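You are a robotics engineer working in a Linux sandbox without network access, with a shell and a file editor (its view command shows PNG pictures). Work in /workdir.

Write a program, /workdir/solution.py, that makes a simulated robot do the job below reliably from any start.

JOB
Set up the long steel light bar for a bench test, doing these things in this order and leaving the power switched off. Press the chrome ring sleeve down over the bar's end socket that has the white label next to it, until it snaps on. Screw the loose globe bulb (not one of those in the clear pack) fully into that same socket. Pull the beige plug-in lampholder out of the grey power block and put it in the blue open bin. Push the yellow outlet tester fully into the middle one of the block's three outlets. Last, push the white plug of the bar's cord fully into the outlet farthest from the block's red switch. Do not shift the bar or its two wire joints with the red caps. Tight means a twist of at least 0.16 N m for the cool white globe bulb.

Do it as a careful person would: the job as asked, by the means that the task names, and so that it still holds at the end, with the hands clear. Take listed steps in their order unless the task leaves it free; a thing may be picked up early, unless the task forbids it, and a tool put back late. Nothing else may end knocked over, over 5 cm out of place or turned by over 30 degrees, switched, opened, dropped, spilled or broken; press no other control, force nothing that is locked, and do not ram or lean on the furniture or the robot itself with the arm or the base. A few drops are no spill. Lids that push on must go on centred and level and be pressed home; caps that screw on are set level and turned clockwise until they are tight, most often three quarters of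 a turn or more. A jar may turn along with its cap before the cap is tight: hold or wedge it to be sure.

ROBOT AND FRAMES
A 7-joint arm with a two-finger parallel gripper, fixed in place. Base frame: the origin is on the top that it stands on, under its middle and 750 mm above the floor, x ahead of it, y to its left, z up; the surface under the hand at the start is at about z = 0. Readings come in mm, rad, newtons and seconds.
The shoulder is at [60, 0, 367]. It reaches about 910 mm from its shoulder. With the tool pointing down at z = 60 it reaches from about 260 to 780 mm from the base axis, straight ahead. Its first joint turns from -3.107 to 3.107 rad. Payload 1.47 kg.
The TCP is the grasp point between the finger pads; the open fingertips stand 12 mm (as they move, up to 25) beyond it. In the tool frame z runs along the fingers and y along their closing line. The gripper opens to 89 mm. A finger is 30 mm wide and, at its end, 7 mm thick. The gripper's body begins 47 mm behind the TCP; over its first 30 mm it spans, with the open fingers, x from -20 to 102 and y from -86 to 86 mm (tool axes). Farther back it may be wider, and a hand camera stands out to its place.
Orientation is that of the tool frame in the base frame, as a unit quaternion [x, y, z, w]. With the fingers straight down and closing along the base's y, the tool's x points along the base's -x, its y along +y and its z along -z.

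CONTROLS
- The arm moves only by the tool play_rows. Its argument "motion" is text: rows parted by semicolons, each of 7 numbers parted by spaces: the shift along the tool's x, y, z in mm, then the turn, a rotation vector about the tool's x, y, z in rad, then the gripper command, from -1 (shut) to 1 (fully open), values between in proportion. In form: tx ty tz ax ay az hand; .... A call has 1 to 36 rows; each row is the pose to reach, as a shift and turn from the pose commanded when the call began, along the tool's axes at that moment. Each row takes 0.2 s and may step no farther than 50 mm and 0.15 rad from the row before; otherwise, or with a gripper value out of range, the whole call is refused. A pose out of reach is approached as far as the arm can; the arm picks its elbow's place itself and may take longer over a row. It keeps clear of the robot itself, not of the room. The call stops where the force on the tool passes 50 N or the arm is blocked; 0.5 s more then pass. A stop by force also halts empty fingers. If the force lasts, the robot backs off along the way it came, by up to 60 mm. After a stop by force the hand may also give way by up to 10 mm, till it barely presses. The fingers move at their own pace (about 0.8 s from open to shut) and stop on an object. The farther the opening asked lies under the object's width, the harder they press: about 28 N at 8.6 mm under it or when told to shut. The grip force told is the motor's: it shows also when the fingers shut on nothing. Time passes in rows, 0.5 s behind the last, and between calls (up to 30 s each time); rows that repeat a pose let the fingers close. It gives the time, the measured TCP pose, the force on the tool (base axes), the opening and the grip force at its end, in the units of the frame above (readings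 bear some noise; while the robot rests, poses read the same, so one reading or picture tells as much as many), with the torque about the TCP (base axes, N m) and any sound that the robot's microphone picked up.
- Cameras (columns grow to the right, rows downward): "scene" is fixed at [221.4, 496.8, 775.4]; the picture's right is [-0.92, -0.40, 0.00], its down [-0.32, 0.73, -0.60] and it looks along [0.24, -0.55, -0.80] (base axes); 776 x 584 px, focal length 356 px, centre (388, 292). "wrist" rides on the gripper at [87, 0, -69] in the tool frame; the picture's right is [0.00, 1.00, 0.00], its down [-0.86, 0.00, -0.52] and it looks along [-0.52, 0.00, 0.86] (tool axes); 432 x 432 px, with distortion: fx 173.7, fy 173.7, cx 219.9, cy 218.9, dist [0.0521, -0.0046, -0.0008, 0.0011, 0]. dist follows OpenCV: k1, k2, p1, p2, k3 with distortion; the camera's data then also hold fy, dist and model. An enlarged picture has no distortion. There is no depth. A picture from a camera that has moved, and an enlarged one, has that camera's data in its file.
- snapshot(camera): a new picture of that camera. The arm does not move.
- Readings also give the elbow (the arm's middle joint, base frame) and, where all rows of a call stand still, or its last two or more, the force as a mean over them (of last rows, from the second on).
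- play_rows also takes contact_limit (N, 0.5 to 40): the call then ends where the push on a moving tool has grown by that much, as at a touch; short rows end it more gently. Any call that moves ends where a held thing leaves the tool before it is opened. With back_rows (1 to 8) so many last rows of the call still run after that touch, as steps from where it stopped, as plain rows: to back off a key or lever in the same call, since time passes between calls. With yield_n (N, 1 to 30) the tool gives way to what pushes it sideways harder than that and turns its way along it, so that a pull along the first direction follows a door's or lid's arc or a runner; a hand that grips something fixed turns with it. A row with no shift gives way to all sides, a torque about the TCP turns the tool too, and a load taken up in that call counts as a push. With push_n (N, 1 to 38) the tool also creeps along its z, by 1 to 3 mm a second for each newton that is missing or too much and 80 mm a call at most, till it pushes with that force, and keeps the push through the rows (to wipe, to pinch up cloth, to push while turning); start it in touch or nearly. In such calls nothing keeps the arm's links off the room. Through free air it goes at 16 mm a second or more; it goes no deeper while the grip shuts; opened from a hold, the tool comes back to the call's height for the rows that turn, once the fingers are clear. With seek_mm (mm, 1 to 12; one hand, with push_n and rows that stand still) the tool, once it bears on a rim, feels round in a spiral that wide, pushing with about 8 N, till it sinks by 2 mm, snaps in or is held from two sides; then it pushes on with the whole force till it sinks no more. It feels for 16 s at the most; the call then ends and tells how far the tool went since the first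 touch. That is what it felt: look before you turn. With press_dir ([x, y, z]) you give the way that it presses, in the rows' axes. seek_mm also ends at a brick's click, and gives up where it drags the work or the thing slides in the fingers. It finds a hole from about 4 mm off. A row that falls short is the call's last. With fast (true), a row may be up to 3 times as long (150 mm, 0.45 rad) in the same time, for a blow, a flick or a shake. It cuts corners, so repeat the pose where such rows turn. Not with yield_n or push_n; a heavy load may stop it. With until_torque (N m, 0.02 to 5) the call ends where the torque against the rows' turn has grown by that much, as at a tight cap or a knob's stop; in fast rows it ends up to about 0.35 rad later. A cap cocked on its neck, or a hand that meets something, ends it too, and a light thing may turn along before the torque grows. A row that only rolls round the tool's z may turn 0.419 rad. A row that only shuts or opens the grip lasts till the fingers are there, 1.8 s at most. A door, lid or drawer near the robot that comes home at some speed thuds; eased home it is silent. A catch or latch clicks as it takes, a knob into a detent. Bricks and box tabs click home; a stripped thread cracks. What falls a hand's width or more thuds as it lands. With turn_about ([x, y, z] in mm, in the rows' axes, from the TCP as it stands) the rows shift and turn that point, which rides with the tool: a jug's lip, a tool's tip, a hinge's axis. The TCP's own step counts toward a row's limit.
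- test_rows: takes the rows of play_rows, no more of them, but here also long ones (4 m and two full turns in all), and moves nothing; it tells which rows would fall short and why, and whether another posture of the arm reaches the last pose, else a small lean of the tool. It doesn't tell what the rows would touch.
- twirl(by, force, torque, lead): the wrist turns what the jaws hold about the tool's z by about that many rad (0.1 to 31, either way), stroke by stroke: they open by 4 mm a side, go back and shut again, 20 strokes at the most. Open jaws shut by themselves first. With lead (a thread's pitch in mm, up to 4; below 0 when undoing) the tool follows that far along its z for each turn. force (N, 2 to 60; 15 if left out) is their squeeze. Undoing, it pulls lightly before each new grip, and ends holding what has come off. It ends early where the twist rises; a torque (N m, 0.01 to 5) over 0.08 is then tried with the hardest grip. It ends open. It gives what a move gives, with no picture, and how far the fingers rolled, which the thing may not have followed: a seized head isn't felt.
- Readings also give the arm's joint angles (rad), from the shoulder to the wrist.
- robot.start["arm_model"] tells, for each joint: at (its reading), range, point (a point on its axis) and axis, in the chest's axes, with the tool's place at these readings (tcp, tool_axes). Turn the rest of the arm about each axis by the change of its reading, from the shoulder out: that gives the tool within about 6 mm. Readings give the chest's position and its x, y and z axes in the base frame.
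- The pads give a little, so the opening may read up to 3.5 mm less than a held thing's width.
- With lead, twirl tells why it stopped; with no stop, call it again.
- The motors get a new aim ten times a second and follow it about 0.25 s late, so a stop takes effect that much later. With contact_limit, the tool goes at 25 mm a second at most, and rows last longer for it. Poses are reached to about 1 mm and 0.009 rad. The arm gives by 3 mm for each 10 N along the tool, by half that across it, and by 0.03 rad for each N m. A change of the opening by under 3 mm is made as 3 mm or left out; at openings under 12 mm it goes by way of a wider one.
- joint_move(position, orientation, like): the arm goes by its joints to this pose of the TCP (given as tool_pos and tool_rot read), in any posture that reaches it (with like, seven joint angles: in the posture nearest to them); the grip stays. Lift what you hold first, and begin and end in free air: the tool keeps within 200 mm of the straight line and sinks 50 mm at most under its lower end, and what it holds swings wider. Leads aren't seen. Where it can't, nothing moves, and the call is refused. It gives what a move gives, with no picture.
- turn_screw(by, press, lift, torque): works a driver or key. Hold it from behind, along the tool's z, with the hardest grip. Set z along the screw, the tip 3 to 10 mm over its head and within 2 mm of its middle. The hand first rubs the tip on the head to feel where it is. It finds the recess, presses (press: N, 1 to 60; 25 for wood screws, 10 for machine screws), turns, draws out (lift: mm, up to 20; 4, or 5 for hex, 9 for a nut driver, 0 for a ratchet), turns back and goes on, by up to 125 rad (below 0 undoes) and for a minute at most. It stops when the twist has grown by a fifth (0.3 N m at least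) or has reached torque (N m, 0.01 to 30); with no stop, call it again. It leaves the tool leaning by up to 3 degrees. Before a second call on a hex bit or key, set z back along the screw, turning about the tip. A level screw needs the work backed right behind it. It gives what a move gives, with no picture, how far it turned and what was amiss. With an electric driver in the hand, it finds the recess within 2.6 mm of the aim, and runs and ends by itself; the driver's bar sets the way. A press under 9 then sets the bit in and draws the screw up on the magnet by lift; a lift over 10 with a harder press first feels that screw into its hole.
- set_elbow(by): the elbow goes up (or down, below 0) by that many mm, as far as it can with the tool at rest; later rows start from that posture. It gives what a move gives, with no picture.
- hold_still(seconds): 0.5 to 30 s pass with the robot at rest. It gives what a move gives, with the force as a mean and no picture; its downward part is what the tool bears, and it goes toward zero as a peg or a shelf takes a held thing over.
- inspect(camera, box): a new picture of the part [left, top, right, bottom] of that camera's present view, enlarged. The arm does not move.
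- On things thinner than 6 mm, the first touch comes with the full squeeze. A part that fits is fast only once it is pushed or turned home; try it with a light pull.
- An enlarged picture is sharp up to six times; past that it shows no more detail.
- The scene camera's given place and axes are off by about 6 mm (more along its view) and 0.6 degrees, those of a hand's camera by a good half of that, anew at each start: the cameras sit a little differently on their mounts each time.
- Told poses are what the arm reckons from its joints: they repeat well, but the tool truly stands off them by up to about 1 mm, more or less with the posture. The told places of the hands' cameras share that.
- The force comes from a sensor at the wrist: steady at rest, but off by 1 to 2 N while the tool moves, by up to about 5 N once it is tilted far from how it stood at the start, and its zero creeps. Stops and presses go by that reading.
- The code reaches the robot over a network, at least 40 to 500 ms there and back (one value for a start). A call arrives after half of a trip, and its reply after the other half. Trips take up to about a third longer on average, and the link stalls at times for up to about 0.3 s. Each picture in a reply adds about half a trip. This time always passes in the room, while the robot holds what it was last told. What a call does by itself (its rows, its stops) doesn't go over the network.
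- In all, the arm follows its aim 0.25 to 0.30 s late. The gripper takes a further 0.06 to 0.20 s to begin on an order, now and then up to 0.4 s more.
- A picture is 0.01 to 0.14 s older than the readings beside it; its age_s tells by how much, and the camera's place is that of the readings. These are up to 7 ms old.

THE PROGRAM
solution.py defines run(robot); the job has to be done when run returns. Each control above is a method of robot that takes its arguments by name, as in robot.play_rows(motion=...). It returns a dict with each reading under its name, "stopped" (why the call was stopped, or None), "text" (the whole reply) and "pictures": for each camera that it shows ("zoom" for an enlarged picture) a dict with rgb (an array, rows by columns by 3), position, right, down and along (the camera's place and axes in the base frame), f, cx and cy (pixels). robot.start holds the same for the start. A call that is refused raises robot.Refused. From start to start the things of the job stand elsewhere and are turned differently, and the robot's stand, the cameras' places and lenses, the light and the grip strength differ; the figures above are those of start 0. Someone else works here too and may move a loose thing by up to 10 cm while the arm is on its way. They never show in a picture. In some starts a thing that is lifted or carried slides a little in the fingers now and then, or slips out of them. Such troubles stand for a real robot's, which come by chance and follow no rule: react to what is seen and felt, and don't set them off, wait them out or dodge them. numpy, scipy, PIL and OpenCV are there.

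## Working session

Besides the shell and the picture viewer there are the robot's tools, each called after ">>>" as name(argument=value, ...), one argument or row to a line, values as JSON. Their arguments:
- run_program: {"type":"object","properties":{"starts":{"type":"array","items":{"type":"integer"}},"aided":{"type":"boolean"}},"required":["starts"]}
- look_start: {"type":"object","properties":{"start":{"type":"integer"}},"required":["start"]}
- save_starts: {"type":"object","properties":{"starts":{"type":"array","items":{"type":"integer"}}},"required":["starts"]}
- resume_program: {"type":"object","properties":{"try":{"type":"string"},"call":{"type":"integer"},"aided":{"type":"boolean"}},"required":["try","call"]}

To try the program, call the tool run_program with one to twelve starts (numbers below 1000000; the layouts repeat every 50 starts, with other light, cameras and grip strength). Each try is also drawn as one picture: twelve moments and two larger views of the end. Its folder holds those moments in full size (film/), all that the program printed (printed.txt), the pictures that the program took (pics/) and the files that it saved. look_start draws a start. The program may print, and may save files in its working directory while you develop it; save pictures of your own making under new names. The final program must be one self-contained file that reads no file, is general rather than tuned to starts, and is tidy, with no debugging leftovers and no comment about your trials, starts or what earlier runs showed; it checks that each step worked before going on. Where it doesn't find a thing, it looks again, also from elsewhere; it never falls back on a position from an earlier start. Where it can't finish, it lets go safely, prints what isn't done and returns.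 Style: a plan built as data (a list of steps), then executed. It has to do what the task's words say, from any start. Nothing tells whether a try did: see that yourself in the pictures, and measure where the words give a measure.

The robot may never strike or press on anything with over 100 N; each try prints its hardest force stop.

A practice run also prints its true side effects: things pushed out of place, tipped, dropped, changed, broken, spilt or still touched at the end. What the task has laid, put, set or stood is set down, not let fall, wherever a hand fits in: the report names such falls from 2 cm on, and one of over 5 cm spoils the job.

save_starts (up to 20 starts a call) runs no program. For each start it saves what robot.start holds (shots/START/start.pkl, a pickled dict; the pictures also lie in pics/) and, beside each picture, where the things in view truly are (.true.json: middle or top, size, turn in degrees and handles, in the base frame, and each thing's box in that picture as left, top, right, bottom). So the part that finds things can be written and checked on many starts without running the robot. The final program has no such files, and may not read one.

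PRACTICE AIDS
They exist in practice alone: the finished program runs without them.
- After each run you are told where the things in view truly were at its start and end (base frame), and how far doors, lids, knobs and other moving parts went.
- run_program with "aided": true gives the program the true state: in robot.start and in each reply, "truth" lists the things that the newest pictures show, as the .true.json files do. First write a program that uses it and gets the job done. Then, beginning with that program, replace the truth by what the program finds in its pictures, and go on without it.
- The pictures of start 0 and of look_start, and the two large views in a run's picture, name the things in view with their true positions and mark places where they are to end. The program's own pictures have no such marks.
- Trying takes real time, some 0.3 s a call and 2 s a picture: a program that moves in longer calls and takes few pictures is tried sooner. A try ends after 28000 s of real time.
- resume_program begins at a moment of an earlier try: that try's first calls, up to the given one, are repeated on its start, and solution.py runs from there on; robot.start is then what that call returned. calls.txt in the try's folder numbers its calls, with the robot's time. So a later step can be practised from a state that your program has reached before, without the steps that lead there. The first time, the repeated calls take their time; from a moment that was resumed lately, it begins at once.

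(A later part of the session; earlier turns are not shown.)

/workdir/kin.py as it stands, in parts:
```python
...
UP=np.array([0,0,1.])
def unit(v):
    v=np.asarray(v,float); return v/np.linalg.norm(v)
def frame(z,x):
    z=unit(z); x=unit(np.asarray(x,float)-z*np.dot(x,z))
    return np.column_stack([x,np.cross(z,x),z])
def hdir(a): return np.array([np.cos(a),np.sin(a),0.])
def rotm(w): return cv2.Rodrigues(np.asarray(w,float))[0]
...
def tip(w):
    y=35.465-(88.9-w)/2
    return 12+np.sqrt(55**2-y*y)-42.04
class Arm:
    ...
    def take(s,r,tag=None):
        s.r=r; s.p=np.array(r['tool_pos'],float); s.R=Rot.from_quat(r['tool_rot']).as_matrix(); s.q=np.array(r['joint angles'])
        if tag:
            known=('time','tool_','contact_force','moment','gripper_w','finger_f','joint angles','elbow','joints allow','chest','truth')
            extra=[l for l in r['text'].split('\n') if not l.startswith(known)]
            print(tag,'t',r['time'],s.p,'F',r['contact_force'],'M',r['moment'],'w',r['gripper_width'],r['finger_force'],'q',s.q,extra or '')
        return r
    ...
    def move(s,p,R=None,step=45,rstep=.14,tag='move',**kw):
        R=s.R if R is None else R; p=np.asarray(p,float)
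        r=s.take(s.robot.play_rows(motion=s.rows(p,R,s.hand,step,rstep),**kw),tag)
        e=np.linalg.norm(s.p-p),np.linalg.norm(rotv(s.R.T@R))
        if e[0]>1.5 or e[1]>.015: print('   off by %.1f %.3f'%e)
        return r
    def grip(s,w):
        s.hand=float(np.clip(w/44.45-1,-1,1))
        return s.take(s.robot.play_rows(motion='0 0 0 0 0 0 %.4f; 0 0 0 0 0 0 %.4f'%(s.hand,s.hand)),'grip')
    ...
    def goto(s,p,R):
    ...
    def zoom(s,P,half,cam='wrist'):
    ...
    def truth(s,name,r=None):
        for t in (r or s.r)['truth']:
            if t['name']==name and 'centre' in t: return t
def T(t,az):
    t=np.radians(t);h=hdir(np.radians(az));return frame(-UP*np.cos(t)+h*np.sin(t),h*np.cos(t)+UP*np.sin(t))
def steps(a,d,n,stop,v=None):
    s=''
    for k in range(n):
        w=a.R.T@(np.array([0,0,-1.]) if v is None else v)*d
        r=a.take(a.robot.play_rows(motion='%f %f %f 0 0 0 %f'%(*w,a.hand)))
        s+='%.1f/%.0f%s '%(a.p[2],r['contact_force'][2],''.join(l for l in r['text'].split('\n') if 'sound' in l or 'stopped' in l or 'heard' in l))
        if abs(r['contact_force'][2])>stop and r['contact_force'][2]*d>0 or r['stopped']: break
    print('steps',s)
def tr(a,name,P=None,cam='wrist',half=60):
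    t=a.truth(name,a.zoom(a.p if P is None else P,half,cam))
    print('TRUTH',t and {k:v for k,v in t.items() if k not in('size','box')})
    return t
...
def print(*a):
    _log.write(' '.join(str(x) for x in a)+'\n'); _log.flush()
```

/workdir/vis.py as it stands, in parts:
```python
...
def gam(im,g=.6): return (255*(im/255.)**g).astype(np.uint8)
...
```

```bash
cd /workdir; ls runs/007_start0 runs/011_start0; for d in runs/007_start0 runs/008_start0 runs/009_start0; do echo == $d; cat $d/log.txt $d/printed.txt 2>/dev/null | cut -c1-200 | sed 's/ q \[[^]]*\]//; s/ M \[[^]]*\]//' | head -32; done
```

```text
runs/007_start0:
calls.txt
film
film.png
pics
printed.txt
solution.py

runs/011_start0:
calls.txt
film
film.png
log.txt
pics
printed.txt
solution.py
== runs/007_start0
goto t 3.4 [447.6 277.  149.2] F [-0.1, 0.1, -0.3] w 88.9 0.0 
   wanted [447.5 277.  150. ] [ 0.62  0.31 -0.    2.22  0.    0.62  0.1 ] rot err 0.0040
grip t 4.6 [447.7 276.9 149.3] F [-0.1, 0.0, 0.1] w 69.8 0.0 ['mean force: [-0.1, -0.08, -0.08]']
move t 10.0 [447.  276.5  30.5] F [-0.3, 0.2, -0.1] w 69.8 0.1 
grip t 11.5 [447.  276.5  30.7] F [-0.3, 0.2, 0.4] w 49.5 24.5 ['mean force: [-0.31, 0.08, 0.09]']
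move t 13.0 [446.9 277.4 119.9] F [0.0, 0.4, -0.5] w 49.5 24.4 
goto t 14.8 [278.3 203.4 109.9] F [-0.4, 0.2, -0.8] w 49.5 24.5 
   wanted [279. 203. 110.] [ 0.75 -0.02 -0.    2.86 -0.    0.3   0.22] rot err 0.0020
move t 15.6 [279.4 203.   80.2] F [-0.3, 0.2, -0.2] w 49.5 24.9 
move t 16.5 [279.4 203.   80.1] F [-0.4, 0.4, 0.1] w 49.5 24.0 
move t 19.6 [279.  202.7  53.5] F [-0.2, 0.4, 0.3] w 49.5 24.2 ["stopped in row 11: the force on the tool changed by as much as was 
   off by 23.5 0.000
push5 t 21.4 [279.1 202.9  53.4] F [-0.7, -0.1, 0.6] w 49.5 23.9 ['mean force: [-1.17, -0.64, 4.83]']
push10 t 23.1 [279.2 203.2  52.8] F [-2.0, -0.7, 8.3] w 49.5 24.1 ['mean force: [-2.14, -1.21, 9.33]']
push15 t 24.8 [279.3 203.3  52.3] F [-2.3, -1.9, 14.9] w 49.1 23.4 ['mean force: [-2.67, -1.14, 13.95]']
push20 t 26.4 [279.6 203.4  52.3] F [-3.1, -2.8, 18.6] w 49.1 23.8 ['mean force: [-3.69, -2.1, 19.06]']
push25 t 28.1 [280.3 203.5  41.9] F [-0.5, 0.1, 13.8] w 48.8 22.4 ['mean force: [-1.63, -1.03, 15.6]']
push30 t 30.3 [280.8 204.4  29. ] F [-0.8, -2.0, 20.0] w 48.8 26.9 ['mean force: [-1.0, -1.2, 17.48]']
push35 t 31.4 [280.5 203.6  25.5] F [-0.5, 0.2, 0.0] w 48.4 26.2 ['mean force: [-1.41, -1.53, 23.59]', 'stops so far: 1, the hardes
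push38 t 33.1 [281.  204.1  25.1] F [-7.4, -6.5, 40.5] w 48.8 27.4 ['mean force: [-6.16, -5.41, 32.97]', 'stops so far: 1, the hard
move t 34.6 [281.  204.   25.3] F [-3.1, -2.3, 16.3] w 48.4 27.1 ['stops so far: 1, the hardest at 50 N']
   off by 7.8 0.002
grip t 36.4 [280.8 204.1  25.3] F [-0.1, 0.2, -0.1] w 69.4 0.1 ['mean force: [-0.35, 0.28, 0.37]', 'stops so far: 1, the hardest at
move t 37.6 [278.2 203.1 105.7] F [0.0, 0.1, 0.0] w 69.4 0.1 ['stops so far: 1, the hardest at 50 N']
   off by 4.4 0.006
== runs/008_start0
goto t 3.5 [447.6 277.4 149.4] F [-0.2, -0.2, -0.2] w 88.9 0.0 
   wanted [447.5 277.  150. ] [ 0.62  0.31 -0.    2.22  0.    0.62  0.1 ] rot err 0.0051
grip t 5.0 [447.7 277.2 149.5] F [0.0, 0.1, -0.1] w 69.8 0.0 ['mean force: [-0.23, 0.02, -0.19]']
move t 6.3 [447.6 276.9  32.2] F [0.0, -0.1, -0.2] w 69.8 0.1 
grip t 7.8 [447.6 276.9  32.3] F [-0.1, 0.1, 0.1] w 49.5 24.5 ['mean force: [-0.05, 0.02, 0.12]']
move t 9.0 [447.4 276.6 120.4] F [0.1, 0.3, 0.2] w 49.5 24.2 
goto t 10.6 [279.  203.  110.4] F [-0.1, 0.2, -0.5] w 49.5 24.3 
   wanted [279. 203. 110.] [ 0.75 -0.02 -0.    2.86 -0.    0.3   0.22] rot err 0.0022
move t 11.6 [278.4 202.4  79.6] F [-0.5, -0.1, -0.3] w 49.5 24.3 
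move t 12.5 [280.  203.5  57.6] F [-0.2, 0.1, 0.1] w 49.5 24.3 
  z 56.7 F [-0.3, 0.2, -0.2] []
  z 55.3 F [-0.6, 0.1, -0.4] []
  z 55.5 F [-0.7, 0.3, -0.2] []
  z 54.8 F [-1.7, -1.4, 10.6] []
  z 54.5 F [-2.2, -1.8, 11.5] []
  z 54.1 F [-2.2, -2.4, 13.0] []
  z 53.7 F [-2.2, -1.4, 12.4] []
  z 53.2 F [-2.0, -1.6, 14.0] []
  z 52.5 F [-0.4, 0.4, 5.8] []
  z 52.0 F [-3.2, -2.7, 18.0] []
  z 51.8 F [-1.4, -1.0, 11.8] []
  z 51.5 F [-2.9, -2.8, 21.6] []
  z 51.3 F [-1.9, -2.5, 19.5] []
  z 51.1 F [-2.5, -3.1, 22.2] []
  z 46.3 F [-0.3, -1.0, 11.3] []
  z 46.3 F [-0.4, -1.9, 13.8] []
  z 46.2 F [-1.0, -2.4, 17.0] []
  z 46.2 F [-2.0, -3.1, 20.4] []
  z 43.7 F [-0.7, -2.1, 16.0] []
  z 43.7 F [-2.1, -3.1, 19.6] []
  z 41.3 F [-0.9, -1.6, 15.2] []
  z 41.3 F [-1.5, -2.3, 17.1] []
== runs/009_start0
goto t 3.5 [447.6 277.4 149.4] F [-0.2, -0.2, -0.2] w 88.9 0.0 
   wanted [447.5 277.  150. ] [ 0.62  0.31 -0.    2.22  0.    0.62  0.1 ] rot err 0.0051
grip t 5.0 [447.7 277.2 149.5] F [0.0, 0.1, -0.1] w 69.8 0.0 ['mean force: [-0.23, 0.02, -0.19]']
move t 6.3 [447.6 276.9  32.2] F [0.0, -0.1, -0.2] w 69.8 0.1 
grip t 7.8 [447.6 276.9  32.3] F [-0.1, 0.1, 0.1] w 49.5 24.5 ['mean force: [-0.05, 0.02, 0.12]']
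move t 9.0 [447.4 276.6 120.4] F [0.1, 0.3, 0.2] w 49.5 24.2 
goto t 10.6 [278.8 203.1 110.1] F [-0.4, 0.3, -0.4] w 49.5 24.3 
   wanted [279. 203. 110.] [ 0.75 -0.02 -0.    2.86 -0.    0.3   0.22] rot err 0.0022
move t 11.5 [278.3 203.2  79.6] F [-0.5, 0.7, 0.0] w 49.5 24.6 
move t 12.9 [279.9 202.8  60.6] F [-0.3, 0.1, 0.0] w 49.5 24.7 
steps 59.3/-0 58.4/0 57.2/0 56.0/-0 55.3/0 55.2/5 55.0/9 
TRUTH {'name': 'chrome socket sleeve', 'centre': [280.0, 203.0, 34.0], 'yaw': -90.0, 'tilt': 0, 'foot_top_z': [23.0, 45.0]}
grip t 20.8 [280.  203.   53.5] F [-0.6, 0.3, 0.3] w 59.7 0.1 ['mean force: [-0.65, 0.0, 2.03]']
TRUTH {'name': 'chrome socket sleeve', 'centre': [279.0, 203.0, 17.0], 'yaw': -91.0, 'tilt': 8, 'foot_top_z': [1.0, 32.0]}
move t 21.9 [278.8 202.4  80. ] F [-0.2, 0.5, 0.0] w 59.7 0.1 
grip t 23.4 [278.9 202.5  79.8] F [-0.2, 0.5, -0.3] w 41.7 0.0 ['mean force: [-0.3, 0.39, -0.12]']
TRUTH {'name': 'chrome socket sleeve', 'centre': [279.0, 203.0, 17.0], 'yaw': -91.0, 'tilt': 8, 'foot_top_z': [1.0, 32.0]}
move t 24.9 [279.3 202.7  71.5] F [0.0, 0.4, 0.0] w 41.7 0.1 
steps 70.0/0 68.8/-0 68.0/-0 67.0/-1 66.0/-0 65.0/0 63.7/0 62.8/0 61.6/0 60.7/0 59.7/-0 58.7/0 57.9/0 56.6/-0 55.6/0 54.6/-0 53.5/0 53.1/0 52.9/3 52.7/6 52.6/6 52.2/9 52.0/12 52.6/15 52.5/17 52.4/19 5
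TRUTH {'name': 'chrome socket sleeve', 'centre': [280.0, 203.0, 16.0], 'yaw': -91.0, 'tilt': 7, 'foot_top_z': [1.0, 32.0]}
move t 52.9 [278.9 201.   69.1] F [0.0, 0.3, -0.2] w 42.1 0.0 ['stopped in row 1: the held thing left the tool; the commanded pose i
   off by 11.1 0.015
grip t 54.2 [278.9 201.1  69.2] F [-0.3, 0.4, -0.1] w 60.1 0.0 ['mean force: [-0.1, 0.22, -0.25]']
TRUTH {'name': 'chrome socket sleeve', 'centre': [280.0, 203.0, 17.0], 'yaw': -91.0, 'tilt': 8, 'foot_top_z': [1.0, 32.0]}
move t 55.9 [279.  202.8  52.5] F [0.0, -0.1, 0.1] w 60.1 0.0 
grip t 57.1 [279.2 202.8  53.1] F [0.0, 0.3, 2.0] w 40.2 0.2 ['mean force: [-0.18, -0.06, 1.44]']
steps 53.2/0 54.1/0 54.9/-0 56.1/0 56.9/-0 58.1/-0 
TRUTH {'name': 'chrome socket sleeve', 'centre': [280.0, 203.0, 17.0], 'yaw': -91.0, 'tilt': 8, 'foot_top_z': [1.0, 32.0]}
grip t 63.9 [278.7 202.5  58. ] F [-0.2, 0.5, 0.0] w 60.1 0.1 ['mean force: [-0.27, 0.3, -0.19]']
move t 65.4 [278.7 203.1 150.1] F [-0.2, -0.1, -0.4] w 60.1 0.1 
TRUTH {'name': 'chrome socket sleeve', 'centre': [280.0, 203.0, 17.0], 'yaw': -91.0, 'tilt': 8, 'foot_top_z': [1.0, 32.0]}
goto t 68.5 [ 239.9 -295.7  160.3] F [0.0, 0.0, -0.1] w 60.1 0.0 
```

```bash
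cd /workdir; head -14 runs/016_start50/calls.txt | tr '\n' ';'; cat kin.py > solution.py; cat >> solution.py <<'EOF'
def run(robot):
    a=Arm(robot); a.hand=-1
    o=np.zeros(3)
    S=np.array([279,203,0.])+o; 
    R=T(0,70); N='chrome socket sleeve'; P=o+[447.5,277,0]
    for k,(name,up,over) in enumerate((('370',50,24),('370',50,24),('620',100,24),('620',100,24))):
        if k:
            a.goto(P+[0,0,130],R); a.grip(66); a.move(P+[0,0,33]); a.grip(0); a.move(P+[0,0,110])
            a.goto(S+[0,0,110],R); a.move(S+[0,0,80]); a.move(S+[0,0,64],step=5)
        a.move(S+[0,0,45],step=1,contact_limit=1.5); z0=a.p[2]
        a.move(S+[0,0,z0+up],step=10)
        r=a.move(S+[0,0,z0-over],step=149,tag='PUSH '+name,fast=True)
        tr(a,N); tr(a,'fourth lampholder')
        if 'snap' in r['text']: a.grip(60); print('RESULT',name); return
        a.move(S+[0,0,70],step=5); a.move(S+[0,0,110])
        a.goto(P+[0,0,110],R); a.move(P+[0,0,42]); a.move(P+[0,0,8],step=2,contact_limit=3); a.grip(66); a.move(P+[0,0,110])
    print('RESULT none')
EOF
cat > sh.sh <<'EOF'
#!/bin/bash
# show the key lines of the newest runs
p=$(ls -d runs/* | sort | tail -1 | cut -c1-8)
for d in ${p}*; do echo $d; grep -E "${1:-.}" $d/log.txt | cut -c1-${2:-230} | sed 's/ q \[[^]]*\]//; s/.moves.*//; s/TRUTH {.name.: /   /'; done
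EOF
chmod +x sh.sh
```

```text
1 4.5 s joint_move;2 6.6 s joint_move;3 8.1 s play_rows;4 9.5 s play_rows;5 11.5 s play_rows;6 12.7 s play_rows;7 14.6 s joint_move;8 15.4 s play_rows;9 16.9 s play_rows;10 19.5 s play_rows;11 20.4 s play_rows;12 23.3 s play_rows;13 23.4 s inspect;14 23.6 s inspect;
```

>>> resume_program(
  try="016_start50",
  call=9,
  aided=true,
)

```text
start 50: the program ran to its end; ended at 24 s after 6 calls; force stops 1, the hardest at 50 N; side effects: none; picture: runs/017_start50/film.png
truly, at the start (base frame, mm): fourth lampholder middle [279.0, 203.0, 17.0], turned to 0.0 degrees (shut -2.0, open 2.0); plug-in lampholder middle [240.0, -295.0, 53.0], turned -90.0 degrees; parts bin top [442.0, -271.0, 4.0], turned -6.0 degrees; outlet tester middle [328.0, -91.0, 14.0], turned -107.0 degrees; middle bench outlet middle [240.0, -245.0, 31.0], turned -90.0 degrees; extension cord plug middle [71.0, 320.0, 8.0], turned -91.0 degrees; left bench outlet middle [240.0, -195.0, 31.0], turned -90.0 degrees; test button middle [250.0, -334.0, 42.0], slid to -0.0 (shut 0.0, open 3.0); power block switch middle [240.0, -392.0, 44.0], turned to -12.0 degrees (shut -12.0, open 12.0); reset button middle [230.0, -334.0, 42.0], slid to -0.0 (shut 0.0, open 3.0); dimmer knob middle [240.0, -463.0, 47.0], turned to 135.0 degrees (shut -135.0, open 135.0); parts bin middle [442.0, -271.0, 38.0], turned -6.0 degrees; cross screwdriver middle [345.0, -475.0, 15.0], turned -84.0 degrees; voltage pen middle [335.0, -250.0, 9.0], turned 99.0 degrees; battery cap middle [324.0, -177.0, 10.0], turned 99.0 degrees; pliers middle [183.0, -499.0, 8.0], turned 88.0 degrees
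truly, at the end (base frame, mm): fourth lampholder middle [279.0, 203.0, 17.0], turned to -0.0 degrees (shut -2.0, open 2.0); parts bin top [442.0, -271.0, 4.0], turned -6.0 degrees; outlet tester middle [328.0, -91.0, 14.0], turned -107.0 degrees; extension cord plug middle [71.0, 320.0, 8.0], turned -91.0 degrees; chrome socket sleeve middle [279.0, 203.0, 33.0], turned -92.0 degrees; mounting crossbar middle [375.0, 209.0, 1.0], turned -111.0 degrees; extension cord middle [169.0, 252.0, 5.0]; split cord end middle [188.0, 288.0, 2.0], turned -90.0 degrees; third lampholder middle [265.0, 348.0, 17.0], turned to 0.0 degrees (shut -2.0, open 2.0); black lead middle [251.0, 362.0, 34.0]; white lead middle [244.0, 366.0, 30.0]; neutral cord tail middle [181.0, 335.0, 3.0]; live cord tail middle [198.0, 350.0, 3.0]; vanity light bar middle [257.0, 420.0, 10.0], turned -84.0 degrees; cool white globe bulb middle [440.0, 50.0, 50.0], turned -90.0 degrees; wire nut middle [168.0, 394.0, 7.0], turned -152.0 degrees
truly, parts that move: fourth lampholder turns from -2 (shut) to 2 (open) degrees: 0 at the start, 0 to 0 on the way, -0 at the end; test button slides from 0 (shut) to 3 (open) mm: -0 at the start, -0 to -0 on the way, -0 at the end; power block switch turns from -12 (shut) to 12 (open) degrees: -12 at the start, -12 to -12 on the way, -12 at the end; reset button slides from 0 (shut) to 3 (open) mm: -0 at the start, -0 to -0 on the way, -0 at the end; dimmer knob turns from -135 (shut) to 135 (open) degrees: 135 at the start, 135 to 135 on the way, 135 at the end; third lampholder turns from -2 (shut) to 2 (open) degrees: 0 at the start, 0 to 0 on the way, 0 at the end
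```

```bash
cd /workdir; ./sh.sh "PUSH|RESULT|TRUTH"
```

```text
runs/017_start50
PUSH 370 t 22.5 [280.  203.2  47.3] F [-2.1, -1.7, 6.0] M [-0.02, -0.06, -0.01] w 50.0 27.3 ['heard: snap', 'stops so far: 1, the hardest at 50 N', 'stopped in row 1: the force on the 
   'chrome socket sleeve', 'centre': [280.0, 203.0, 33.0], 'yaw': -91.0, 'tilt': 0, 'foot_top_z': [22.0, 44.0]}
   'fourth lampholder', 'centre': [280.0, 203.0, 17.0], 
RESULT 370
```

```bash
cd /workdir; cat runs/017_start50/calls.txt | tail -7 | tr '\n' ';'; cat kin.py > solution.py; cat >> solution.py <<'EOF'
def run(robot):
    a=Arm(robot); a.hand=60/44.45-1
    S=np.array([279.5,203,0.]); B=np.array([440,50,0.]); N='cool white globe bulb'
    R=T(0,70)
    a.move(S+[0,0,200]); a.grip(89)
    a.goto(B+[0,0,200],R); a.move(B+[0,0,66.5]); a.grip(70); a.move(B+[0,0,180])
    a.goto(S+[0,0,180],R); a.move(S+[0,0,125]); tr(a,N); a.move(S+[0,0,80],step=2,contact_limit=3); tr(a,N)
    for k in range(4):
        r=a.take(robot.twirl(by=6.3,force=10,lead=3.6,torque=.05),'twirl'); tr(a,N); tr(a,'vanity light bar')
        if abs(r.get('fingers rolled',6))<6: break
    print([k for k in r])
    a.grip(70)
    for k in range(25):
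        r=a.take(robot.play_rows(motion=';'.join(['0 0 0 0 0 0.03 %f'%a.hand]*3)),'turn')
        if abs(r['moment'][2])>.4: break
        if k%4==3: tr(a,N)
    tr(a,N); tr(a,'vanity light bar'); a.grip(89); tr(a,N)
EOF
```

```text
9 16.9 s play_rows;10 19.5 s play_rows;11 21.4 s play_rows;12 22.5 s play_rows;13 22.7 s inspect;14 22.9 s inspect;15 24.2 s play_rows;
```

>>> resume_program(
  try="017_start50",
  call=15,
  aided=true,
)

```text
start 50: the program ran to its end; ended at 174 s after 53 calls; force stops 1, the hardest at 50 N; side effects: none; picture: runs/018_start50/film.png
truly, at the start (base frame, mm): fourth lampholder middle [279.0, 203.0, 17.0], turned to 0.0 degrees (shut -2.0, open 2.0); plug-in lampholder middle [240.0, -295.0, 53.0], turned -90.0 degrees; parts bin top [442.0, -271.0, 4.0], turned -6.0 degrees; outlet tester middle [328.0, -91.0, 14.0], turned -107.0 degrees; middle bench outlet middle [240.0, -245.0, 31.0], turned -90.0 degrees; extension cord plug middle [71.0, 320.0, 8.0], turned -91.0 degrees; left bench outlet middle [240.0, -195.0, 31.0], turned -90.0 degrees; test button middle [250.0, -334.0, 42.0], slid to -0.0 (shut 0.0, open 3.0); power block switch middle [240.0, -392.0, 44.0], turned to -12.0 degrees (shut -12.0, open 12.0); reset button middle [230.0, -334.0, 42.0], slid to -0.0 (shut 0.0, open 3.0); dimmer knob middle [240.0, -463.0, 47.0], turned to 135.0 degrees (shut -135.0, open 135.0); parts bin middle [442.0, -271.0, 38.0], turned -6.0 degrees; cross screwdriver middle [345.0, -475.0, 15.0], turned -84.0 degrees; voltage pen middle [335.0, -250.0, 9.0], turned 99.0 degrees; battery cap middle [324.0, -177.0, 10.0], turned 99.0 degrees; pliers middle [183.0, -499.0, 8.0], turned 88.0 degrees
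truly, at the end (base frame, mm): plug-in lampholder middle [240.0, -295.0, 53.0], turned -90.0 degrees; parts bin top [442.0, -271.0, 4.0], turned -6.0 degrees; outlet tester middle [328.0, -91.0, 14.0], turned -107.0 degrees; middle bench outlet middle [240.0, -245.0, 31.0], turned -90.0 degrees; extension cord plug middle [71.0, 320.0, 8.0], turned -91.0 degrees; left bench outlet middle [240.0, -195.0, 31.0], turned -90.0 degrees; cool white globe bulb middle [280.0, 202.0, 67.0], turned -7.0 degrees; chrome socket sleeve middle [280.0, 202.0, 33.0], turned -92.0 degrees; mounting crossbar middle [375.0, 209.0, 1.0], turned -111.0 degrees; extension cord middle [169.0, 252.0, 5.0]; split cord end middle [188.0, 288.0, 2.0], turned -90.0 degrees; third lampholder middle [265.0, 346.0, 17.0], turned to -0.0 degrees (shut -2.0, open 2.0); black lead middle [252.0, 361.0, 34.0]; white lead middle [244.0, 365.0, 30.0]; neutral cord tail middle [181.0, 335.0, 3.0]; live cord tail middle [198.0, 350.0, 3.0]
truly, parts that move: fourth lampholder turns from -2 (shut) to 2 (open) degrees: 0 at the start, -0.2 to 0 on the way, -0.2 at the end; test button slides from 0 (shut) to 3 (open) mm: -0 at the start, -0 to -0 on the way, -0 at the end; power block switch turns from -12 (shut) to 12 (open) degrees: -12 at the start, -12 to -12 on the way, -12 at the end; reset button slides from 0 (shut) to 3 (open) mm: -0 at the start, -0 to -0 on the way, -0 at the end; dimmer knob turns from -135 (shut) to 135 (open) degrees: 135 at the start, 135 to 135 on the way, 135 at the end; third lampholder turns from -2 (shut) to 2 (open) degrees: 0 at the start, 0 to 0 on the way, -0 at the end
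```

```bash
cd /workdir; ./sh.sh "twirl|turn|TRUTH|rolled" 420 | sed "s/'stops so far: 1, the hardest at 50 N'//; s/.mean force: [^]]*\].,//"
```

```text
runs/018_start50
   'cool white globe bulb', 'centre': [280.0, 203.0, 107.0], 'yaw': -90.0, 'tilt': 0, 'foot_top_z': [57.0, 157.0]}
   'cool white globe bulb', 'centre': [280.0, 203.0, 74.0], 'yaw': -90.0, 'tilt': 0, 'foot_top_z': [24.0, 123.0]}
twirl t 83.2 [280.1 202.3  88.6] F [-0.2, -0.3, 0.0] M [0.06, -0.03, 0.0] w 88.8 0.0 [ , 'fingers rolled: 6.301', 'strokes: 7']
   'cool white globe bulb', 'centre': [280.0, 203.0, 70.0], 'yaw': -91.0, 'tilt': 0, 'foot_top_z': [20.0, 120.0]}
TRUTH None
twirl t 135.9 [279.5 202.3  87.8] F [0.0, -0.1, -0.2] M [0.03, 0.0, 0.0] w 88.8 0.0 [ , 'fingers rolled: 4.067', 'strokes: 7', 'stopped: the twist at the wrist rose to the torque asked for']
   'cool white globe bulb', 'centre': [280.0, 202.0, 68.0], 'yaw': 36.0, 'tilt': 0, 'foot_top_z': [18.0, 117.0]}
TRUTH None
['stopped', 'text', 'time', 'tool_pos', 'tool_rot', 'contact_force', 'mean force', 'moment', 'gripper_width', 'finger_force', 'joint angles', 'elbow', 'chest position', 'chest axes', 'stops so far', 'fingers rolled', 'strokes', 'truth', 'pictures']
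turn t 139.7 [279.5 202.3  88.1] F [-0.1, -0.2, 0.5] M [0.03, -0.03, 0.04] w 76.7 17.0 [ ]
turn t 140.9 [279.5 202.3  88.1] F [0.0, -0.2, 0.2] M [0.02, -0.03, 0.04] w 76.7 16.5 [ ]
turn t 142.2 [279.5 202.3  88. ] F [-0.1, -0.1, 0.6] M [0.0, 0.0, 0.03] w 76.7 17.2 [ ]
turn t 143.5 [279.5 202.3  88. ] F [-0.1, -0.3, 0.2] M [0.03, 0.02, 0.01] w 76.7 17.0 [ ]
   'cool white globe bulb', 'centre': [280.0, 202.0, 67.0], 'yaw': 29.0, 'tilt': 0, 'foot_top_z': [18.0, 117.0]}
turn t 145.0 [279.5 202.3  88. ] F [0.1, -0.4, 0.0] M [0.07, -0.04, 0.04] w 76.7 16.6 [ ]
turn t 146.3 [279.5 202.3  88. ] F [-0.1, -0.3, 0.4] M [0.05, -0.05, 0.04] w 76.7 16.5 [ ]
turn t 147.5 [279.5 202.3  88. ] F [-0.4, -0.4, 0.5] M [0.05, -0.03, 0.02] w 76.7 16.8 [ ]
turn t 148.8 [279.5 202.3  88. ] F [-0.1, -0.5, 0.3] M [0.06, 0.02, 0.02] w 76.7 17.1 [ ]
   'cool white globe bulb', 'centre': [280.0, 202.0, 67.0], 'yaw': 22.0, 'tilt': 0, 'foot_top_z': [18.0, 117.0]}
turn t 150.3 [279.5 202.3  87.9] F [0.0, -0.3, 0.1] M [0.06, 0.02, 0.0] w 76.7 16.4 [ ]
turn t 151.6 [279.5 202.3  87.9] F [-0.2, -0.2, 0.0] M [0.04, 0.0, 0.0] w 76.7 17.2 [ ]
turn t 152.8 [279.5 202.3  87.9] F [-0.2, -0.1, -0.1] M [0.02, -0.01, 0.0] w 76.7 16.7 [ ]
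turn t 154.1 [279.4 202.3  87.9] F [-0.3, -0.3, 0.4] M [0.05, -0.01, 0.0] w 76.7 16.9 [ ]
   'cool white globe bulb', 'centre': [280.0, 202.0, 67.0], 'yaw': 15.0, 'tilt': 0, 'foot_top_z': [18.0, 117.0]}
turn t 155.6 [279.4 202.3  87.9] F [0.0, -0.1, -0.1] M [0.04, 0.01, 0.0] w 76.7 17.2 [ ]
turn t 156.9 [279.4 202.3  87.9] F [-0.3, -0.4, 0.4] M [0.05, -0.02, 0.01] w 76.7 16.9 [ ]
turn t 158.2 [279.4 202.3  87.8] F [-0.2, -0.2, 0.5] M [0.01, -0.03, 0.03] w 76.7 16.5 [ ]
turn t 159.4 [279.4 202.3  87.8] F [0.2, -0.2, 0.1] M [0.03, -0.03, 0.03] w 76.7 16.7 [ ]
   'cool white globe bulb', 'centre': [280.0, 202.0, 67.0], 'yaw': 8.0, 'tilt': 0, 'foot_top_z': [18.0, 117.0]}
turn t 160.9 [279.4 202.3  87.8] F [-0.1, -0.4, 0.5] M [0.03, -0.03, 0.03] w 76.7 17.0 [ ]
turn t 162.2 [279.4 202.3  87.8] F [-0.2, -0.3, 0.1] M [0.06, 0.0, 0.0] w 76.7 16.8 [ ]
turn t 163.5 [279.4 202.3  87.8] F [-0.1, -0.5, 0.5] M [0.07, 0.03, 0.01] w 76.7 16.4 [ ]
turn t 164.8 [279.4 202.3  87.7] F [-0.2, 0.0, 0.0] M [0.02, -0.04, 0.02] w 76.7 16.3 [ ]
   'cool white globe bulb', 'centre': [280.0, 202.0, 67.0], 'yaw': 2.0, 'tilt': 0, 'foot_top_z': [17.0, 117.0]}
turn t 166.2 [279.4 202.3  87.7] F [0.2, -0.1, 0.3] M [0.03, 0.01, 0.03] w 76.7 16.9 [ ]
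turn t 167.5 [279.4 202.3  87.7] F [0.0, -0.2, 0.4] M [0.03, 0.0, 0.02] w 76.7 17.0 [ ]
turn t 168.8 [279.4 202.3  87.7] F [-0.1, -0.3, 0.4] M [0.02, 0.0, 0.02] w 76.7 16.6 [ ]
turn t 170.1 [279.4 202.3  87.7] F [-0.1, -0.3, 0.0] M [0.04, 0.0, 0.0] w 76.7 16.7 [ ]
   'cool white globe bulb', 'centre': [280.0, 202.0, 67.0], 'yaw': -5.0, 'tilt': 0, 'foot_top_z': [17.0, 117.0]}
turn t 171.6 [279.5 202.3  87.7] F [0.0, -0.3, -0.1] M [0.05, -0.09, 0.01] w 76.7 16.2 [ ]
   'cool white globe bulb', 'centre': [280.0, 202.0, 67.0], 'yaw': -7.0, 'tilt': 0, 'foot_top_z': [17.0, 117.0]}
TRUTH None
   'cool white globe bulb', 'centre': [280.0, 202.0, 67.0], 'yaw': -7.0, 'tilt': 0, 'foot_top_z': [17.0, 117.0]}
```

```bash
cd /workdir; tail -3 runs/018_start50/calls.txt | tr '\n' ';'; cat kin.py > solution.py; cat >> solution.py <<'EOF'
def run(robot):
    a=Arm(robot); N='cool white globe bulb'
    a.move(a.p,a.R@rotm([0,0,-1.2]))
    a.grip(70); s=''
    for k in range(60):
        r=a.take(robot.play_rows(motion=';'.join(['0 0 0.03 0 0 0.05 %f'%a.hand]*4)))
        s+='%.2f:%.2f '%(a.q[6],r['moment'][2])
        if abs(r['moment'][2])>.5: break
    print('turn',s); print('turn',r['text'])
    a.take(robot.hold_still(seconds=3),'turn still')
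    tr(a,N); tr(a,'vanity light bar',cam='scene',half=200); a.grip(89); tr(a,N)
EOF
```

```text
66 171.9 s inspect;67 173.5 s play_rows;68 173.6 s inspect;
```

>>> resume_program(
  try="018_start50",
  call=67,
  aided=true,
)

```text
start 50: the program crashed; ended at 227 s after 34 calls; force stops 0; side effects: bulb is still touched; picture: runs/019_start50/film.png
truly, at the start (base frame, mm): fourth lampholder middle [279.0, 203.0, 17.0], turned to 0.0 degrees (shut -2.0, open 2.0); plug-in lampholder middle [240.0, -295.0, 53.0], turned -90.0 degrees; parts bin top [442.0, -271.0, 4.0], turned -6.0 degrees; outlet tester middle [328.0, -91.0, 14.0], turned -107.0 degrees; middle bench outlet middle [240.0, -245.0, 31.0], turned -90.0 degrees; extension cord plug middle [71.0, 320.0, 8.0], turned -91.0 degrees; left bench outlet middle [240.0, -195.0, 31.0], turned -90.0 degrees; test button middle [250.0, -334.0, 42.0], slid to -0.0 (shut 0.0, open 3.0); power block switch middle [240.0, -392.0, 44.0], turned to -12.0 degrees (shut -12.0, open 12.0); reset button middle [230.0, -334.0, 42.0], slid to -0.0 (shut 0.0, open 3.0); dimmer knob middle [240.0, -463.0, 47.0], turned to 135.0 degrees (shut -135.0, open 135.0); parts bin middle [442.0, -271.0, 38.0], turned -6.0 degrees; cross screwdriver middle [345.0, -475.0, 15.0], turned -84.0 degrees; voltage pen middle [335.0, -250.0, 9.0], turned 99.0 degrees; battery cap middle [324.0, -177.0, 10.0], turned 99.0 degrees; pliers middle [183.0, -499.0, 8.0], turned 88.0 degrees
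truly, at the end (base frame, mm): plug-in lampholder middle [240.0, -295.0, 53.0], turned -90.0 degrees; parts bin top [442.0, -271.0, 4.0], turned -6.0 degrees; middle bench outlet middle [240.0, -245.0, 31.0], turned -90.0 degrees; extension cord plug middle [71.0, 320.0, 8.0], turned -90.0 degrees; left bench outlet middle [240.0, -195.0, 31.0], turned -90.0 degrees; cool white globe bulb middle [279.0, 202.0, 67.0], turned -92.0 degrees; chrome socket sleeve middle [279.0, 202.0, 33.0], turned -93.0 degrees; mounting crossbar middle [375.0, 209.0, 1.0], turned -111.0 degrees; extension cord middle [169.0, 252.0, 5.0]; split cord end middle [188.0, 288.0, 2.0], turned -90.0 degrees; third lampholder middle [265.0, 347.0, 18.0], turned to -0.0 degrees (shut -2.0, open 2.0); black lead middle [252.0, 361.0, 34.0]; white lead middle [245.0, 365.0, 30.0]; neutral cord tail middle [181.0, 335.0, 3.0]; live cord tail middle [198.0, 350.0, 3.0]; white wire splice middle [173.0, 385.0, 7.0], turned -153.0 degrees
truly, parts that move: fourth lampholder turns from -2 (shut) to 2 (open) degrees: 0 at the start, -1.4 to 0 on the way, -1.4 at the end; test button slides from 0 (shut) to 3 (open) mm: -0 at the start, -0 to -0 on the way, -0 at the end; power block switch turns from -12 (shut) to 12 (open) degrees: -12 at the start, -12 to -12 on the way, -12 at the end; reset button slides from 0 (shut) to 3 (open) mm: -0 at the start, -0 to -0 on the way, -0 at the end; dimmer knob turns from -135 (shut) to 135 (open) degrees: 135 at the start, 135 to 135 on the way, 135 at the end; third lampholder turns from -2 (shut) to 2 (open) degrees: 0 at the start, 0 to 0 on the way, -0 at the end
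Traceback (most recent call last):
  File "solution.py", line 130, in run
    tr(a,N); tr(a,'vanity light bar',cam='scene',half=200); a.grip(89); tr(a,N)
             ~~^^^^^^^^^^^^^^^^^^^^^^^^^^^^^^^^^^^^^^^^^^^
  File "solution.py", line 114, in tr
    t=a.truth(name,a.zoom(a.p if P is None else P,half,cam))
                   ~~~~~~^^^^^^^^^^^^^^^^^^^^^^^^^^^^^^^^^^
  File "solution.py", line 96, in zoom
    c=s.robot.start['pictures']['scene']; d=np.asarray(P)-c['position']; W,H=776,584
      ~~~~~~~~~~~~~~~~~~~~~~~~~^^^^^^^^^
KeyError: 'scene'
```

```bash
cd /workdir; ./sh.sh "twirl|turn|TRUTH|rolled" 900 | sed "s/'stops so far: 1, the hardest at 50 N'//; s/.mean force: [^]]*\].,//"
```

```text
runs/019_start50
turn -0.90:0.02 -0.85:0.01 -0.80:0.00 -0.76:0.04 -0.71:0.01 -0.66:-0.02 -0.62:0.03 -0.57:0.02 -0.52:0.02 -0.47:0.01 -0.43:0.04 -0.37:0.03 -0.32:0.01 -0.28:0.02 -0.23:0.03 -0.18:0.00 -0.13:0.03 -0.09:0.03 -0.04:0.03 0.01:0.02 0.05:0.10 0.10:0.09 0.14:0.16 0.19:0.18 0.23:0.19 0.28:0.24 0.33:0.27 0.38:0.25 0.43:0.31 0.46:0.56 
turn time: 223.1
joints allow a turn about the tool's z of: [2.618, -4.363]
turn still t 226.8 [278.7 202.4  87.5] F [-1.2, -0.3, 0.1] M [0.04, -0.02, 0.44] w 76.7 17.3 [ ]
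   'cool white globe bulb', 'centre': [279.0, 202.0, 67.0], 'yaw': -92.0, 'tilt': 0, 'foot_top_z': [17.0, 116.0]}
```

```bash
cd /workdir; cat kin.py > solution.py; cat >> solution.py <<'EOF'
def run(robot):
    a=Arm(robot); N='plug-in lampholder'; out=[]
    a.move(a.p+[0,0,130])
    L=np.array([240,-295,0.])
    a.goto([330,-100,260],T(0,-90))
    a.goto(L+[10,0,130],T(-20,0)); out.append(a.zoom(L+[0,20,50],70)['pictures']['zoom'])
    a.goto(L+[0,0,160],T(0,-90)); a.grip(50); a.move(L+[0,0,74]); a.grip(0)
    steps(a,-1,14,30)
    a.move(L+[0,0,200]); out.append(a.zoom(a.p+[0,0,-20],60)['pictures']['zoom'])
    B=np.array([442,-271,0.]); R=T(0,-96)
    a.goto(B+[0,0,200],R); out.append(robot.snapshot(camera='wrist')['pictures']['wrist'])
    a.move(B+[0,0,75]); a.move(B+[0,0,30],step=3,contact_limit=3); tr(a,N); a.grip(50); tr(a,N); a.move(B+[0,0,200]); out.append(a.zoom(B,70)['pictures']['zoom']); tr(a,N,B)
    pickle.dump(out,open('out.pkl','wb'))
EOF
cat > show.py <<'EOF'
import pickle,sys,glob,cv2,numpy as np
from vis import gam
d=sys.argv[1] if len(sys.argv)>1 and sys.argv[1]!='-' else sorted(glob.glob('runs/*'))[-1]
o=pickle.load(open(d+'/out.pkl','rb')); cols=int(sys.argv[2]) if len(sys.argv)>2 else 2
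if len(sys.argv)>3: o=[o[int(i)] for i in sys.argv[3].split(',')]
ims=[cv2.resize(gam(c['rgb'],.75)[...,::-1],(432,432)) for c in o]
while len(ims)%cols: ims.append(ims[0]*0)
cv2.imwrite('v/s.png',np.vstack([np.hstack(ims[i:i+cols]) for i in range(0,len(ims),cols)]))
EOF
```

```text
(no output)
```

>>> resume_program(
  try="018_start50",
  call=67,
  aided=true,
)

```text
start 50: the program ran to its end; ended at 212 s after 34 calls; force stops 0; side effects: none; picture: runs/020_start50/film.png
truly, at the start (base frame, mm): fourth lampholder middle [279.0, 203.0, 17.0], turned to 0.0 degrees (shut -2.0, open 2.0); plug-in lampholder middle [240.0, -295.0, 53.0], turned -90.0 degrees; parts bin top [442.0, -271.0, 4.0], turned -6.0 degrees; outlet tester middle [328.0, -91.0, 14.0], turned -107.0 degrees; middle bench outlet middle [240.0, -245.0, 31.0], turned -90.0 degrees; extension cord plug middle [71.0, 320.0, 8.0], turned -91.0 degrees; left bench outlet middle [240.0, -195.0, 31.0], turned -90.0 degrees; test button middle [250.0, -334.0, 42.0], slid to -0.0 (shut 0.0, open 3.0); power block switch middle [240.0, -392.0, 44.0], turned to -12.0 degrees (shut -12.0, open 12.0); reset button middle [230.0, -334.0, 42.0], slid to -0.0 (shut 0.0, open 3.0); dimmer knob middle [240.0, -463.0, 47.0], turned to 135.0 degrees (shut -135.0, open 135.0); parts bin middle [442.0, -271.0, 38.0], turned -6.0 degrees; cross screwdriver middle [345.0, -475.0, 15.0], turned -84.0 degrees; voltage pen middle [335.0, -250.0, 9.0], turned 99.0 degrees; battery cap middle [324.0, -177.0, 10.0], turned 99.0 degrees; pliers middle [183.0, -499.0, 8.0], turned 88.0 degrees
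truly, at the end (base frame, mm): plug-in lampholder middle [443.0, -271.0, 33.0], turned -96.0 degrees; parts bin top [442.0, -271.0, 4.0], turned -6.0 degrees; outlet tester middle [328.0, -91.0, 14.0], turned -107.0 degrees; middle bench outlet middle [240.0, -245.0, 31.0], turned -90.0 degrees; extension cord plug middle [71.0, 320.0, 8.0], turned -91.0 degrees; left bench outlet middle [240.0, -195.0, 31.0], turned -90.0 degrees; parts bin middle [442.0, -271.0, 38.0], turned -6.0 degrees; voltage pen button middle [338.0, -264.0, 20.0], slid to -0.0 (shut 0.0, open 2.0); voltage pen middle [335.0, -250.0, 9.0], turned 99.0 degrees; insulation offcut middle [572.0, -220.0, 16.0], turned 108.0 degrees; battery cap middle [324.0, -177.0, 10.0], turned 99.0 degrees; parts dish middle [590.0, -205.0, 21.0], turned -90.0 degrees; test button middle [250.0, -334.0, 42.0], slid to -0.0 (shut 0.0, open 3.0); reset button middle [230.0, -334.0, 42.0], slid to -0.0 (shut 0.0, open 3.0); power block switch middle [240.0, -392.0, 44.0], turned to -12.0 degrees (shut -12.0, open 12.0); cross screwdriver middle [345.0, -475.0, 15.0], turned -84.0 degrees
truly, parts that move: fourth lampholder turns from -2 (shut) to 2 (open) degrees: 0 at the start, 0 to 0 on the way, 0 at the end; test button slides from 0 (shut) to 3 (open) mm: -0 at the start, -0 to -0 on the way, -0 at the end; power block switch turns from -12 (shut) to 12 (open) degrees: -12 at the start, -12 to -12 on the way, -12 at the end; reset button slides from 0 (shut) to 3 (open) mm: -0 at the start, -0 to -0 on the way, -0 at the end; dimmer knob turns from -135 (shut) to 135 (open) degrees: 135 at the start, 135 to 135 on the way, 135 at the end; third lampholder turns from -2 (shut) to 2 (open) degrees: -0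 at the start, -0 to -0 on the way, -0 at the end; voltage pen button slides from 0 (shut) to 2 (open) mm: -0 at the start, -0 to -0 on the way, -0 at the end
```

```bash
cd /workdir; ./sh.sh "steps|TRUTH|grip|stopped" 300; python3 show.py
```

```text
runs/020_start50
grip t 183.7 [ 239.9 -295.   160.4] F [-0.2, -0.1, 0.1] M [0.02, -0.04, 0.0] w 49.7 0.0 ['mean force: [-0.1, -0.17, -0.13]', 'stops so far: 1, the hardest at 50 N']
grip t 186.8 [ 240.4 -295.1   73.6] F [-0.2, -0.2, 0.2] M [0.04, -0.06, 0.01] w 35.1 27.7 ['mean force: [-0.19, -0.3, 0.27]', 'stops so far: 1, the hardest at 50 N']
steps 73.6/-3 73.6/-6 73.7/-10 73.7/-12 73.7/-15 73.7/-18 73.7/-21 74.9/-20 77.0/-19 77.0/-20 82.3/-7 86.1/-0heard: pop 86.7/-0 87.6/-0 
move t 207.8 [ 443.1 -271.2   53.3] F [-0.2, 0.1, 0.3] M [0.01, -0.02, 0.01] w 35.1 27.2 ['stops so far: 1, the hardest at 50 N', "stopped in row 10: the force on the tool changed by as much as was asked; the commanded pose now lies on the row's line, as
   'plug-in lampholder', 'centre': [443.0, -271.0, 33.0], 'yaw': -96.0, 'tilt': 0, 'foot_top_z': [4.0, 61.0]}
grip t 209.5 [ 443.1 -271.3   53.2] F [0.0, -0.2, 0.2] M [0.03, -0.01, 0.01] w 50.0 0.1 ['mean force: [-0.18, -0.1, 0.08]', 'stops so far: 1, the hardest at 50 N']
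   'plug-in lampholder', 'centre': [443.0, -271.0, 33.0], 'yaw': -96.0, 'tilt': 0, 'foot_top_z': [4.0, 61.0]}
   'plug-in lampholder', 'centre': [443.0, -271.0, 33.0], 'yaw': -96.0, 'tilt': 0, 'foot_top_z': [4.0, 61.0]}
```

View /workdir/v/s.png

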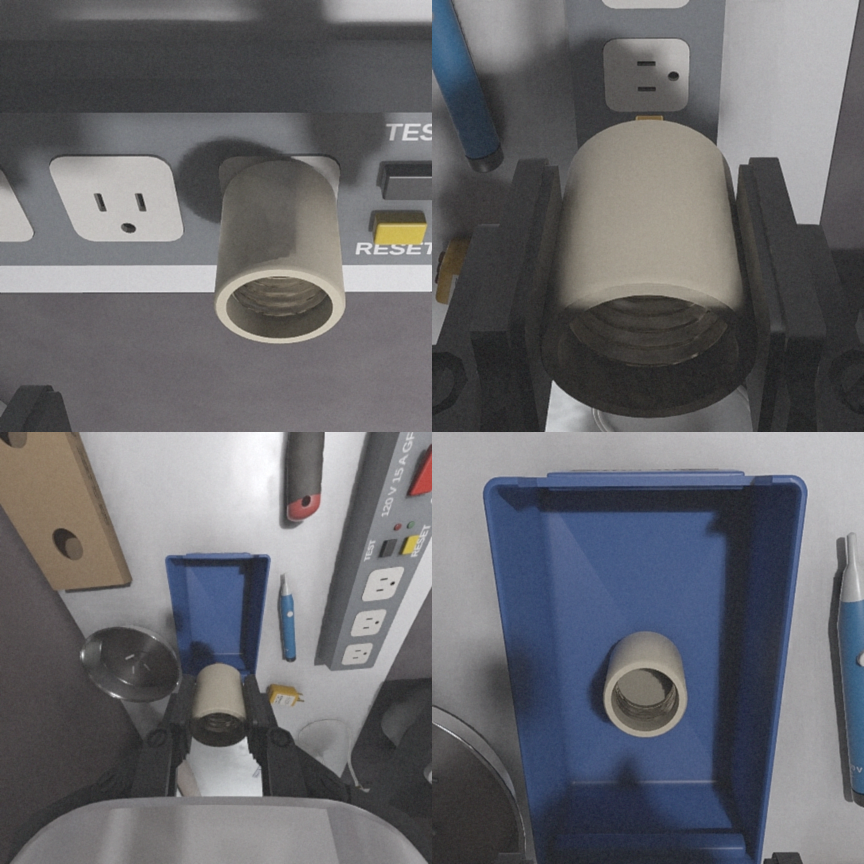

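```bash
cd /workdir; tail -2 runs/020_start50/calls.txt | tr '\n' ';'; cat >> kin.py <<'EOF'
def pose(c,a,g):
    a=unit(a); g=unit(g); return np.asarray(c,float),np.column_stack([a,np.cross(g,a),g])
def hold(o,th,sg,t,w):
    c,A=o; th=np.radians(th)
    z=A@[np.cos(th),0,np.sin(th)]; x=sg*A@[-np.sin(th),0,np.cos(th)]
    return c+A@[t[0],0,t[1]]-tip(w)*z,frame(z,x)
def pick(a,p,R,w,back=50):
    a.goto(p-back*R[:,2]+[0,0,30],R); a.grip(w+22); a.move(p-back*R[:,2],R); a.move(p,R,step=10,contact_limit=8); a.grip(0); a.move(p+[0,0,60])
def place(a,p,R,w,back=50):
    a.goto(p+[0,0,60],R); a.move(p+[0,0,8],R); a.move(p-[0,0,5],R,step=2,contact_limit=2); a.grip(w+22); a.move(a.p-back*R[:,2]+[0,0,10])
EOF
cat kin.py > solution.py; cat >> solution.py <<'EOF'
def run(robot):
    a=Arm(robot); N='outlet tester'; out=[]; Y=np.array([0,1.,0]); X=np.array([1.,0,0]); S=np.array([420,60,0.])
    def snap(P,h=60):
        r=a.zoom(P,h); out.append(r['pictures']['zoom']); t=a.truth(N,r); print('TRUTH',t and {k:v for k,v in t.items() if k not in('size','box')}); pickle.dump(out,open('out.pkl','wb'))
    o=pose([328,-91,13.5],hdir(np.radians(163)),UP)
    pick(a,*hold(o,-90,-1,(-12,-9),31),31); snap(a.p+a.R[:,2]*15)
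    o=pose(S+[0,0,13.5],Y,UP)
    place(a,*hold(o,-90,-1,(-12,-9),31),31); snap(S)
    pick(a,*hold(o,-147,-1,(-16,1.5),31),31); snap(a.p+a.R[:,2]*15)
    o=pose(S+[0,0,36],UP,Y)
    place(a,*hold(o,-147,-1,(-16,1.5),31),31); snap(S+[0,0,30])
    a.move(a.p+[0,0,100])
    o=pose(S+[0,0,36],UP,Y)
    pick(a,*hold(o,147,1,(-16,-1.5),31),31); snap(a.p+a.R[:,2]*15)
    o=pose(S+[0,0,13.5],-Y,-UP)
    place(a,*hold(o,147,1,(-16,-1.5),31),31); snap(S)
EOF
```

```text
100 211.4 s inspect;101 211.6 s inspect;
```

>>> resume_program(
  try="020_start50",
  call=101,
  aided=true,
)

```text
start 50: the program crashed; ended at 240 s after 21 calls; force stops 0; side effects: outlet tester is still touched; picture: runs/021_start50/film.png
truly, at the start (base frame, mm): fourth lampholder middle [279.0, 203.0, 17.0], turned to 0.0 degrees (shut -2.0, open 2.0); plug-in lampholder middle [240.0, -295.0, 53.0], turned -90.0 degrees; parts bin top [442.0, -271.0, 4.0], turned -6.0 degrees; outlet tester middle [328.0, -91.0, 14.0], turned -107.0 degrees; middle bench outlet middle [240.0, -245.0, 31.0], turned -90.0 degrees; extension cord plug middle [71.0, 320.0, 8.0], turned -91.0 degrees; left bench outlet middle [240.0, -195.0, 31.0], turned -90.0 degrees; test button middle [250.0, -334.0, 42.0], slid to -0.0 (shut 0.0, open 3.0); power block switch middle [240.0, -392.0, 44.0], turned to -12.0 degrees (shut -12.0, open 12.0); reset button middle [230.0, -334.0, 42.0], slid to -0.0 (shut 0.0, open 3.0); dimmer knob middle [240.0, -463.0, 47.0], turned to 135.0 degrees (shut -135.0, open 135.0); parts bin middle [442.0, -271.0, 38.0], turned -6.0 degrees; cross screwdriver middle [345.0, -475.0, 15.0], turned -84.0 degrees; voltage pen middle [335.0, -250.0, 9.0],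 turned 99.0 degrees; battery cap middle [324.0, -177.0, 10.0], turned 99.0 degrees; pliers middle [183.0, -499.0, 8.0], turned 88.0 degrees
truly, at the end (base frame, mm): plug-in lampholder middle [443.0, -271.0, 33.0], turned -96.0 degrees; outlet tester middle [420.0, 59.0, 74.0], turned 180.0 degrees; middle bench outlet middle [240.0, -245.0, 31.0], turned -90.0 degrees; extension cord plug middle [71.0, 320.0, 8.0], turned -91.0 degrees; left bench outlet middle [240.0, -195.0, 31.0], turned -90.0 degrees; mounting crossbar middle [375.0, 209.0, 1.0], turned -111.0 degrees; cool white globe bulb middle [280.0, 202.0, 67.0], turned -7.0 degrees; battery cap middle [324.0, -177.0, 10.0], turned 99.0 degrees; insulation offcut middle [606.0, -188.0, 16.0], turned 108.0 degrees; extension cord middle [169.0, 252.0, 5.0]; parts dish middle [590.0, -205.0, 21.0], turned -90.0 degrees; third lampholder middle [265.0, 346.0, 17.0], turned to -0.0 degrees (shut -2.0, open 2.0); insulation offcut middle [572.0, -220.0, 16.0], turned 108.0 degrees; voltage pen middle [335.0, -250.0, 9.0], turned 99.0 degrees; parts bin middle [442.0, -271.0, 38.0], turned -6.0 degrees; insulation offcut middle [602.0, -215.0, 16.0], turned 108.0 degrees
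truly, parts that move: fourth lampholder turns from -2 (shut) to 2 (open) degrees: 0 at the start, 0 to 0 on the way, 0 at the end; test button slides from 0 (shut) to 3 (open) mm: -0 at the start, -0 to -0 on the way, -0 at the end; power block switch turns from -12 (shut) to 12 (open) degrees: -12 at the start, -12 to -12 on the way, -12 at the end; reset button slides from 0 (shut) to 3 (open) mm: -0 at the start, -0 to -0 on the way, -0 at the end; dimmer knob turns from -135 (shut) to 135 (open) degrees: 135 at the start, 135 to 135 on the way, 135 at the end; third lampholder turns from -2 (shut) to 2 (open) degrees: -0 at the start, -0 to -0 on the way, -0 at the end
Traceback (most recent call last):
  File "solution.py", line 140, in run
    place(a,*hold(o,-147,-1,(-16,1.5),31),31); snap(S+[0,0,30])
    ~~~~~^^^^^^^^^^^^^^^^^^^^^^^^^^^^^^^^^^^^
  File "solution.py", line 129, in place
    a.goto(p+[0,0,60],R); a.move(p+[0,0,8],R); a.move(p-[0,0,5],R,step=2,contact_limit=2); a.grip(w+22); a.move(a.p-back*R[:,2]+[0,0,10])
    ~~~~~~^^^^^^^^^^^^^^
  File "solution.py", line 89, in goto
    raise RuntimeError('no way')
RuntimeError: no way
```

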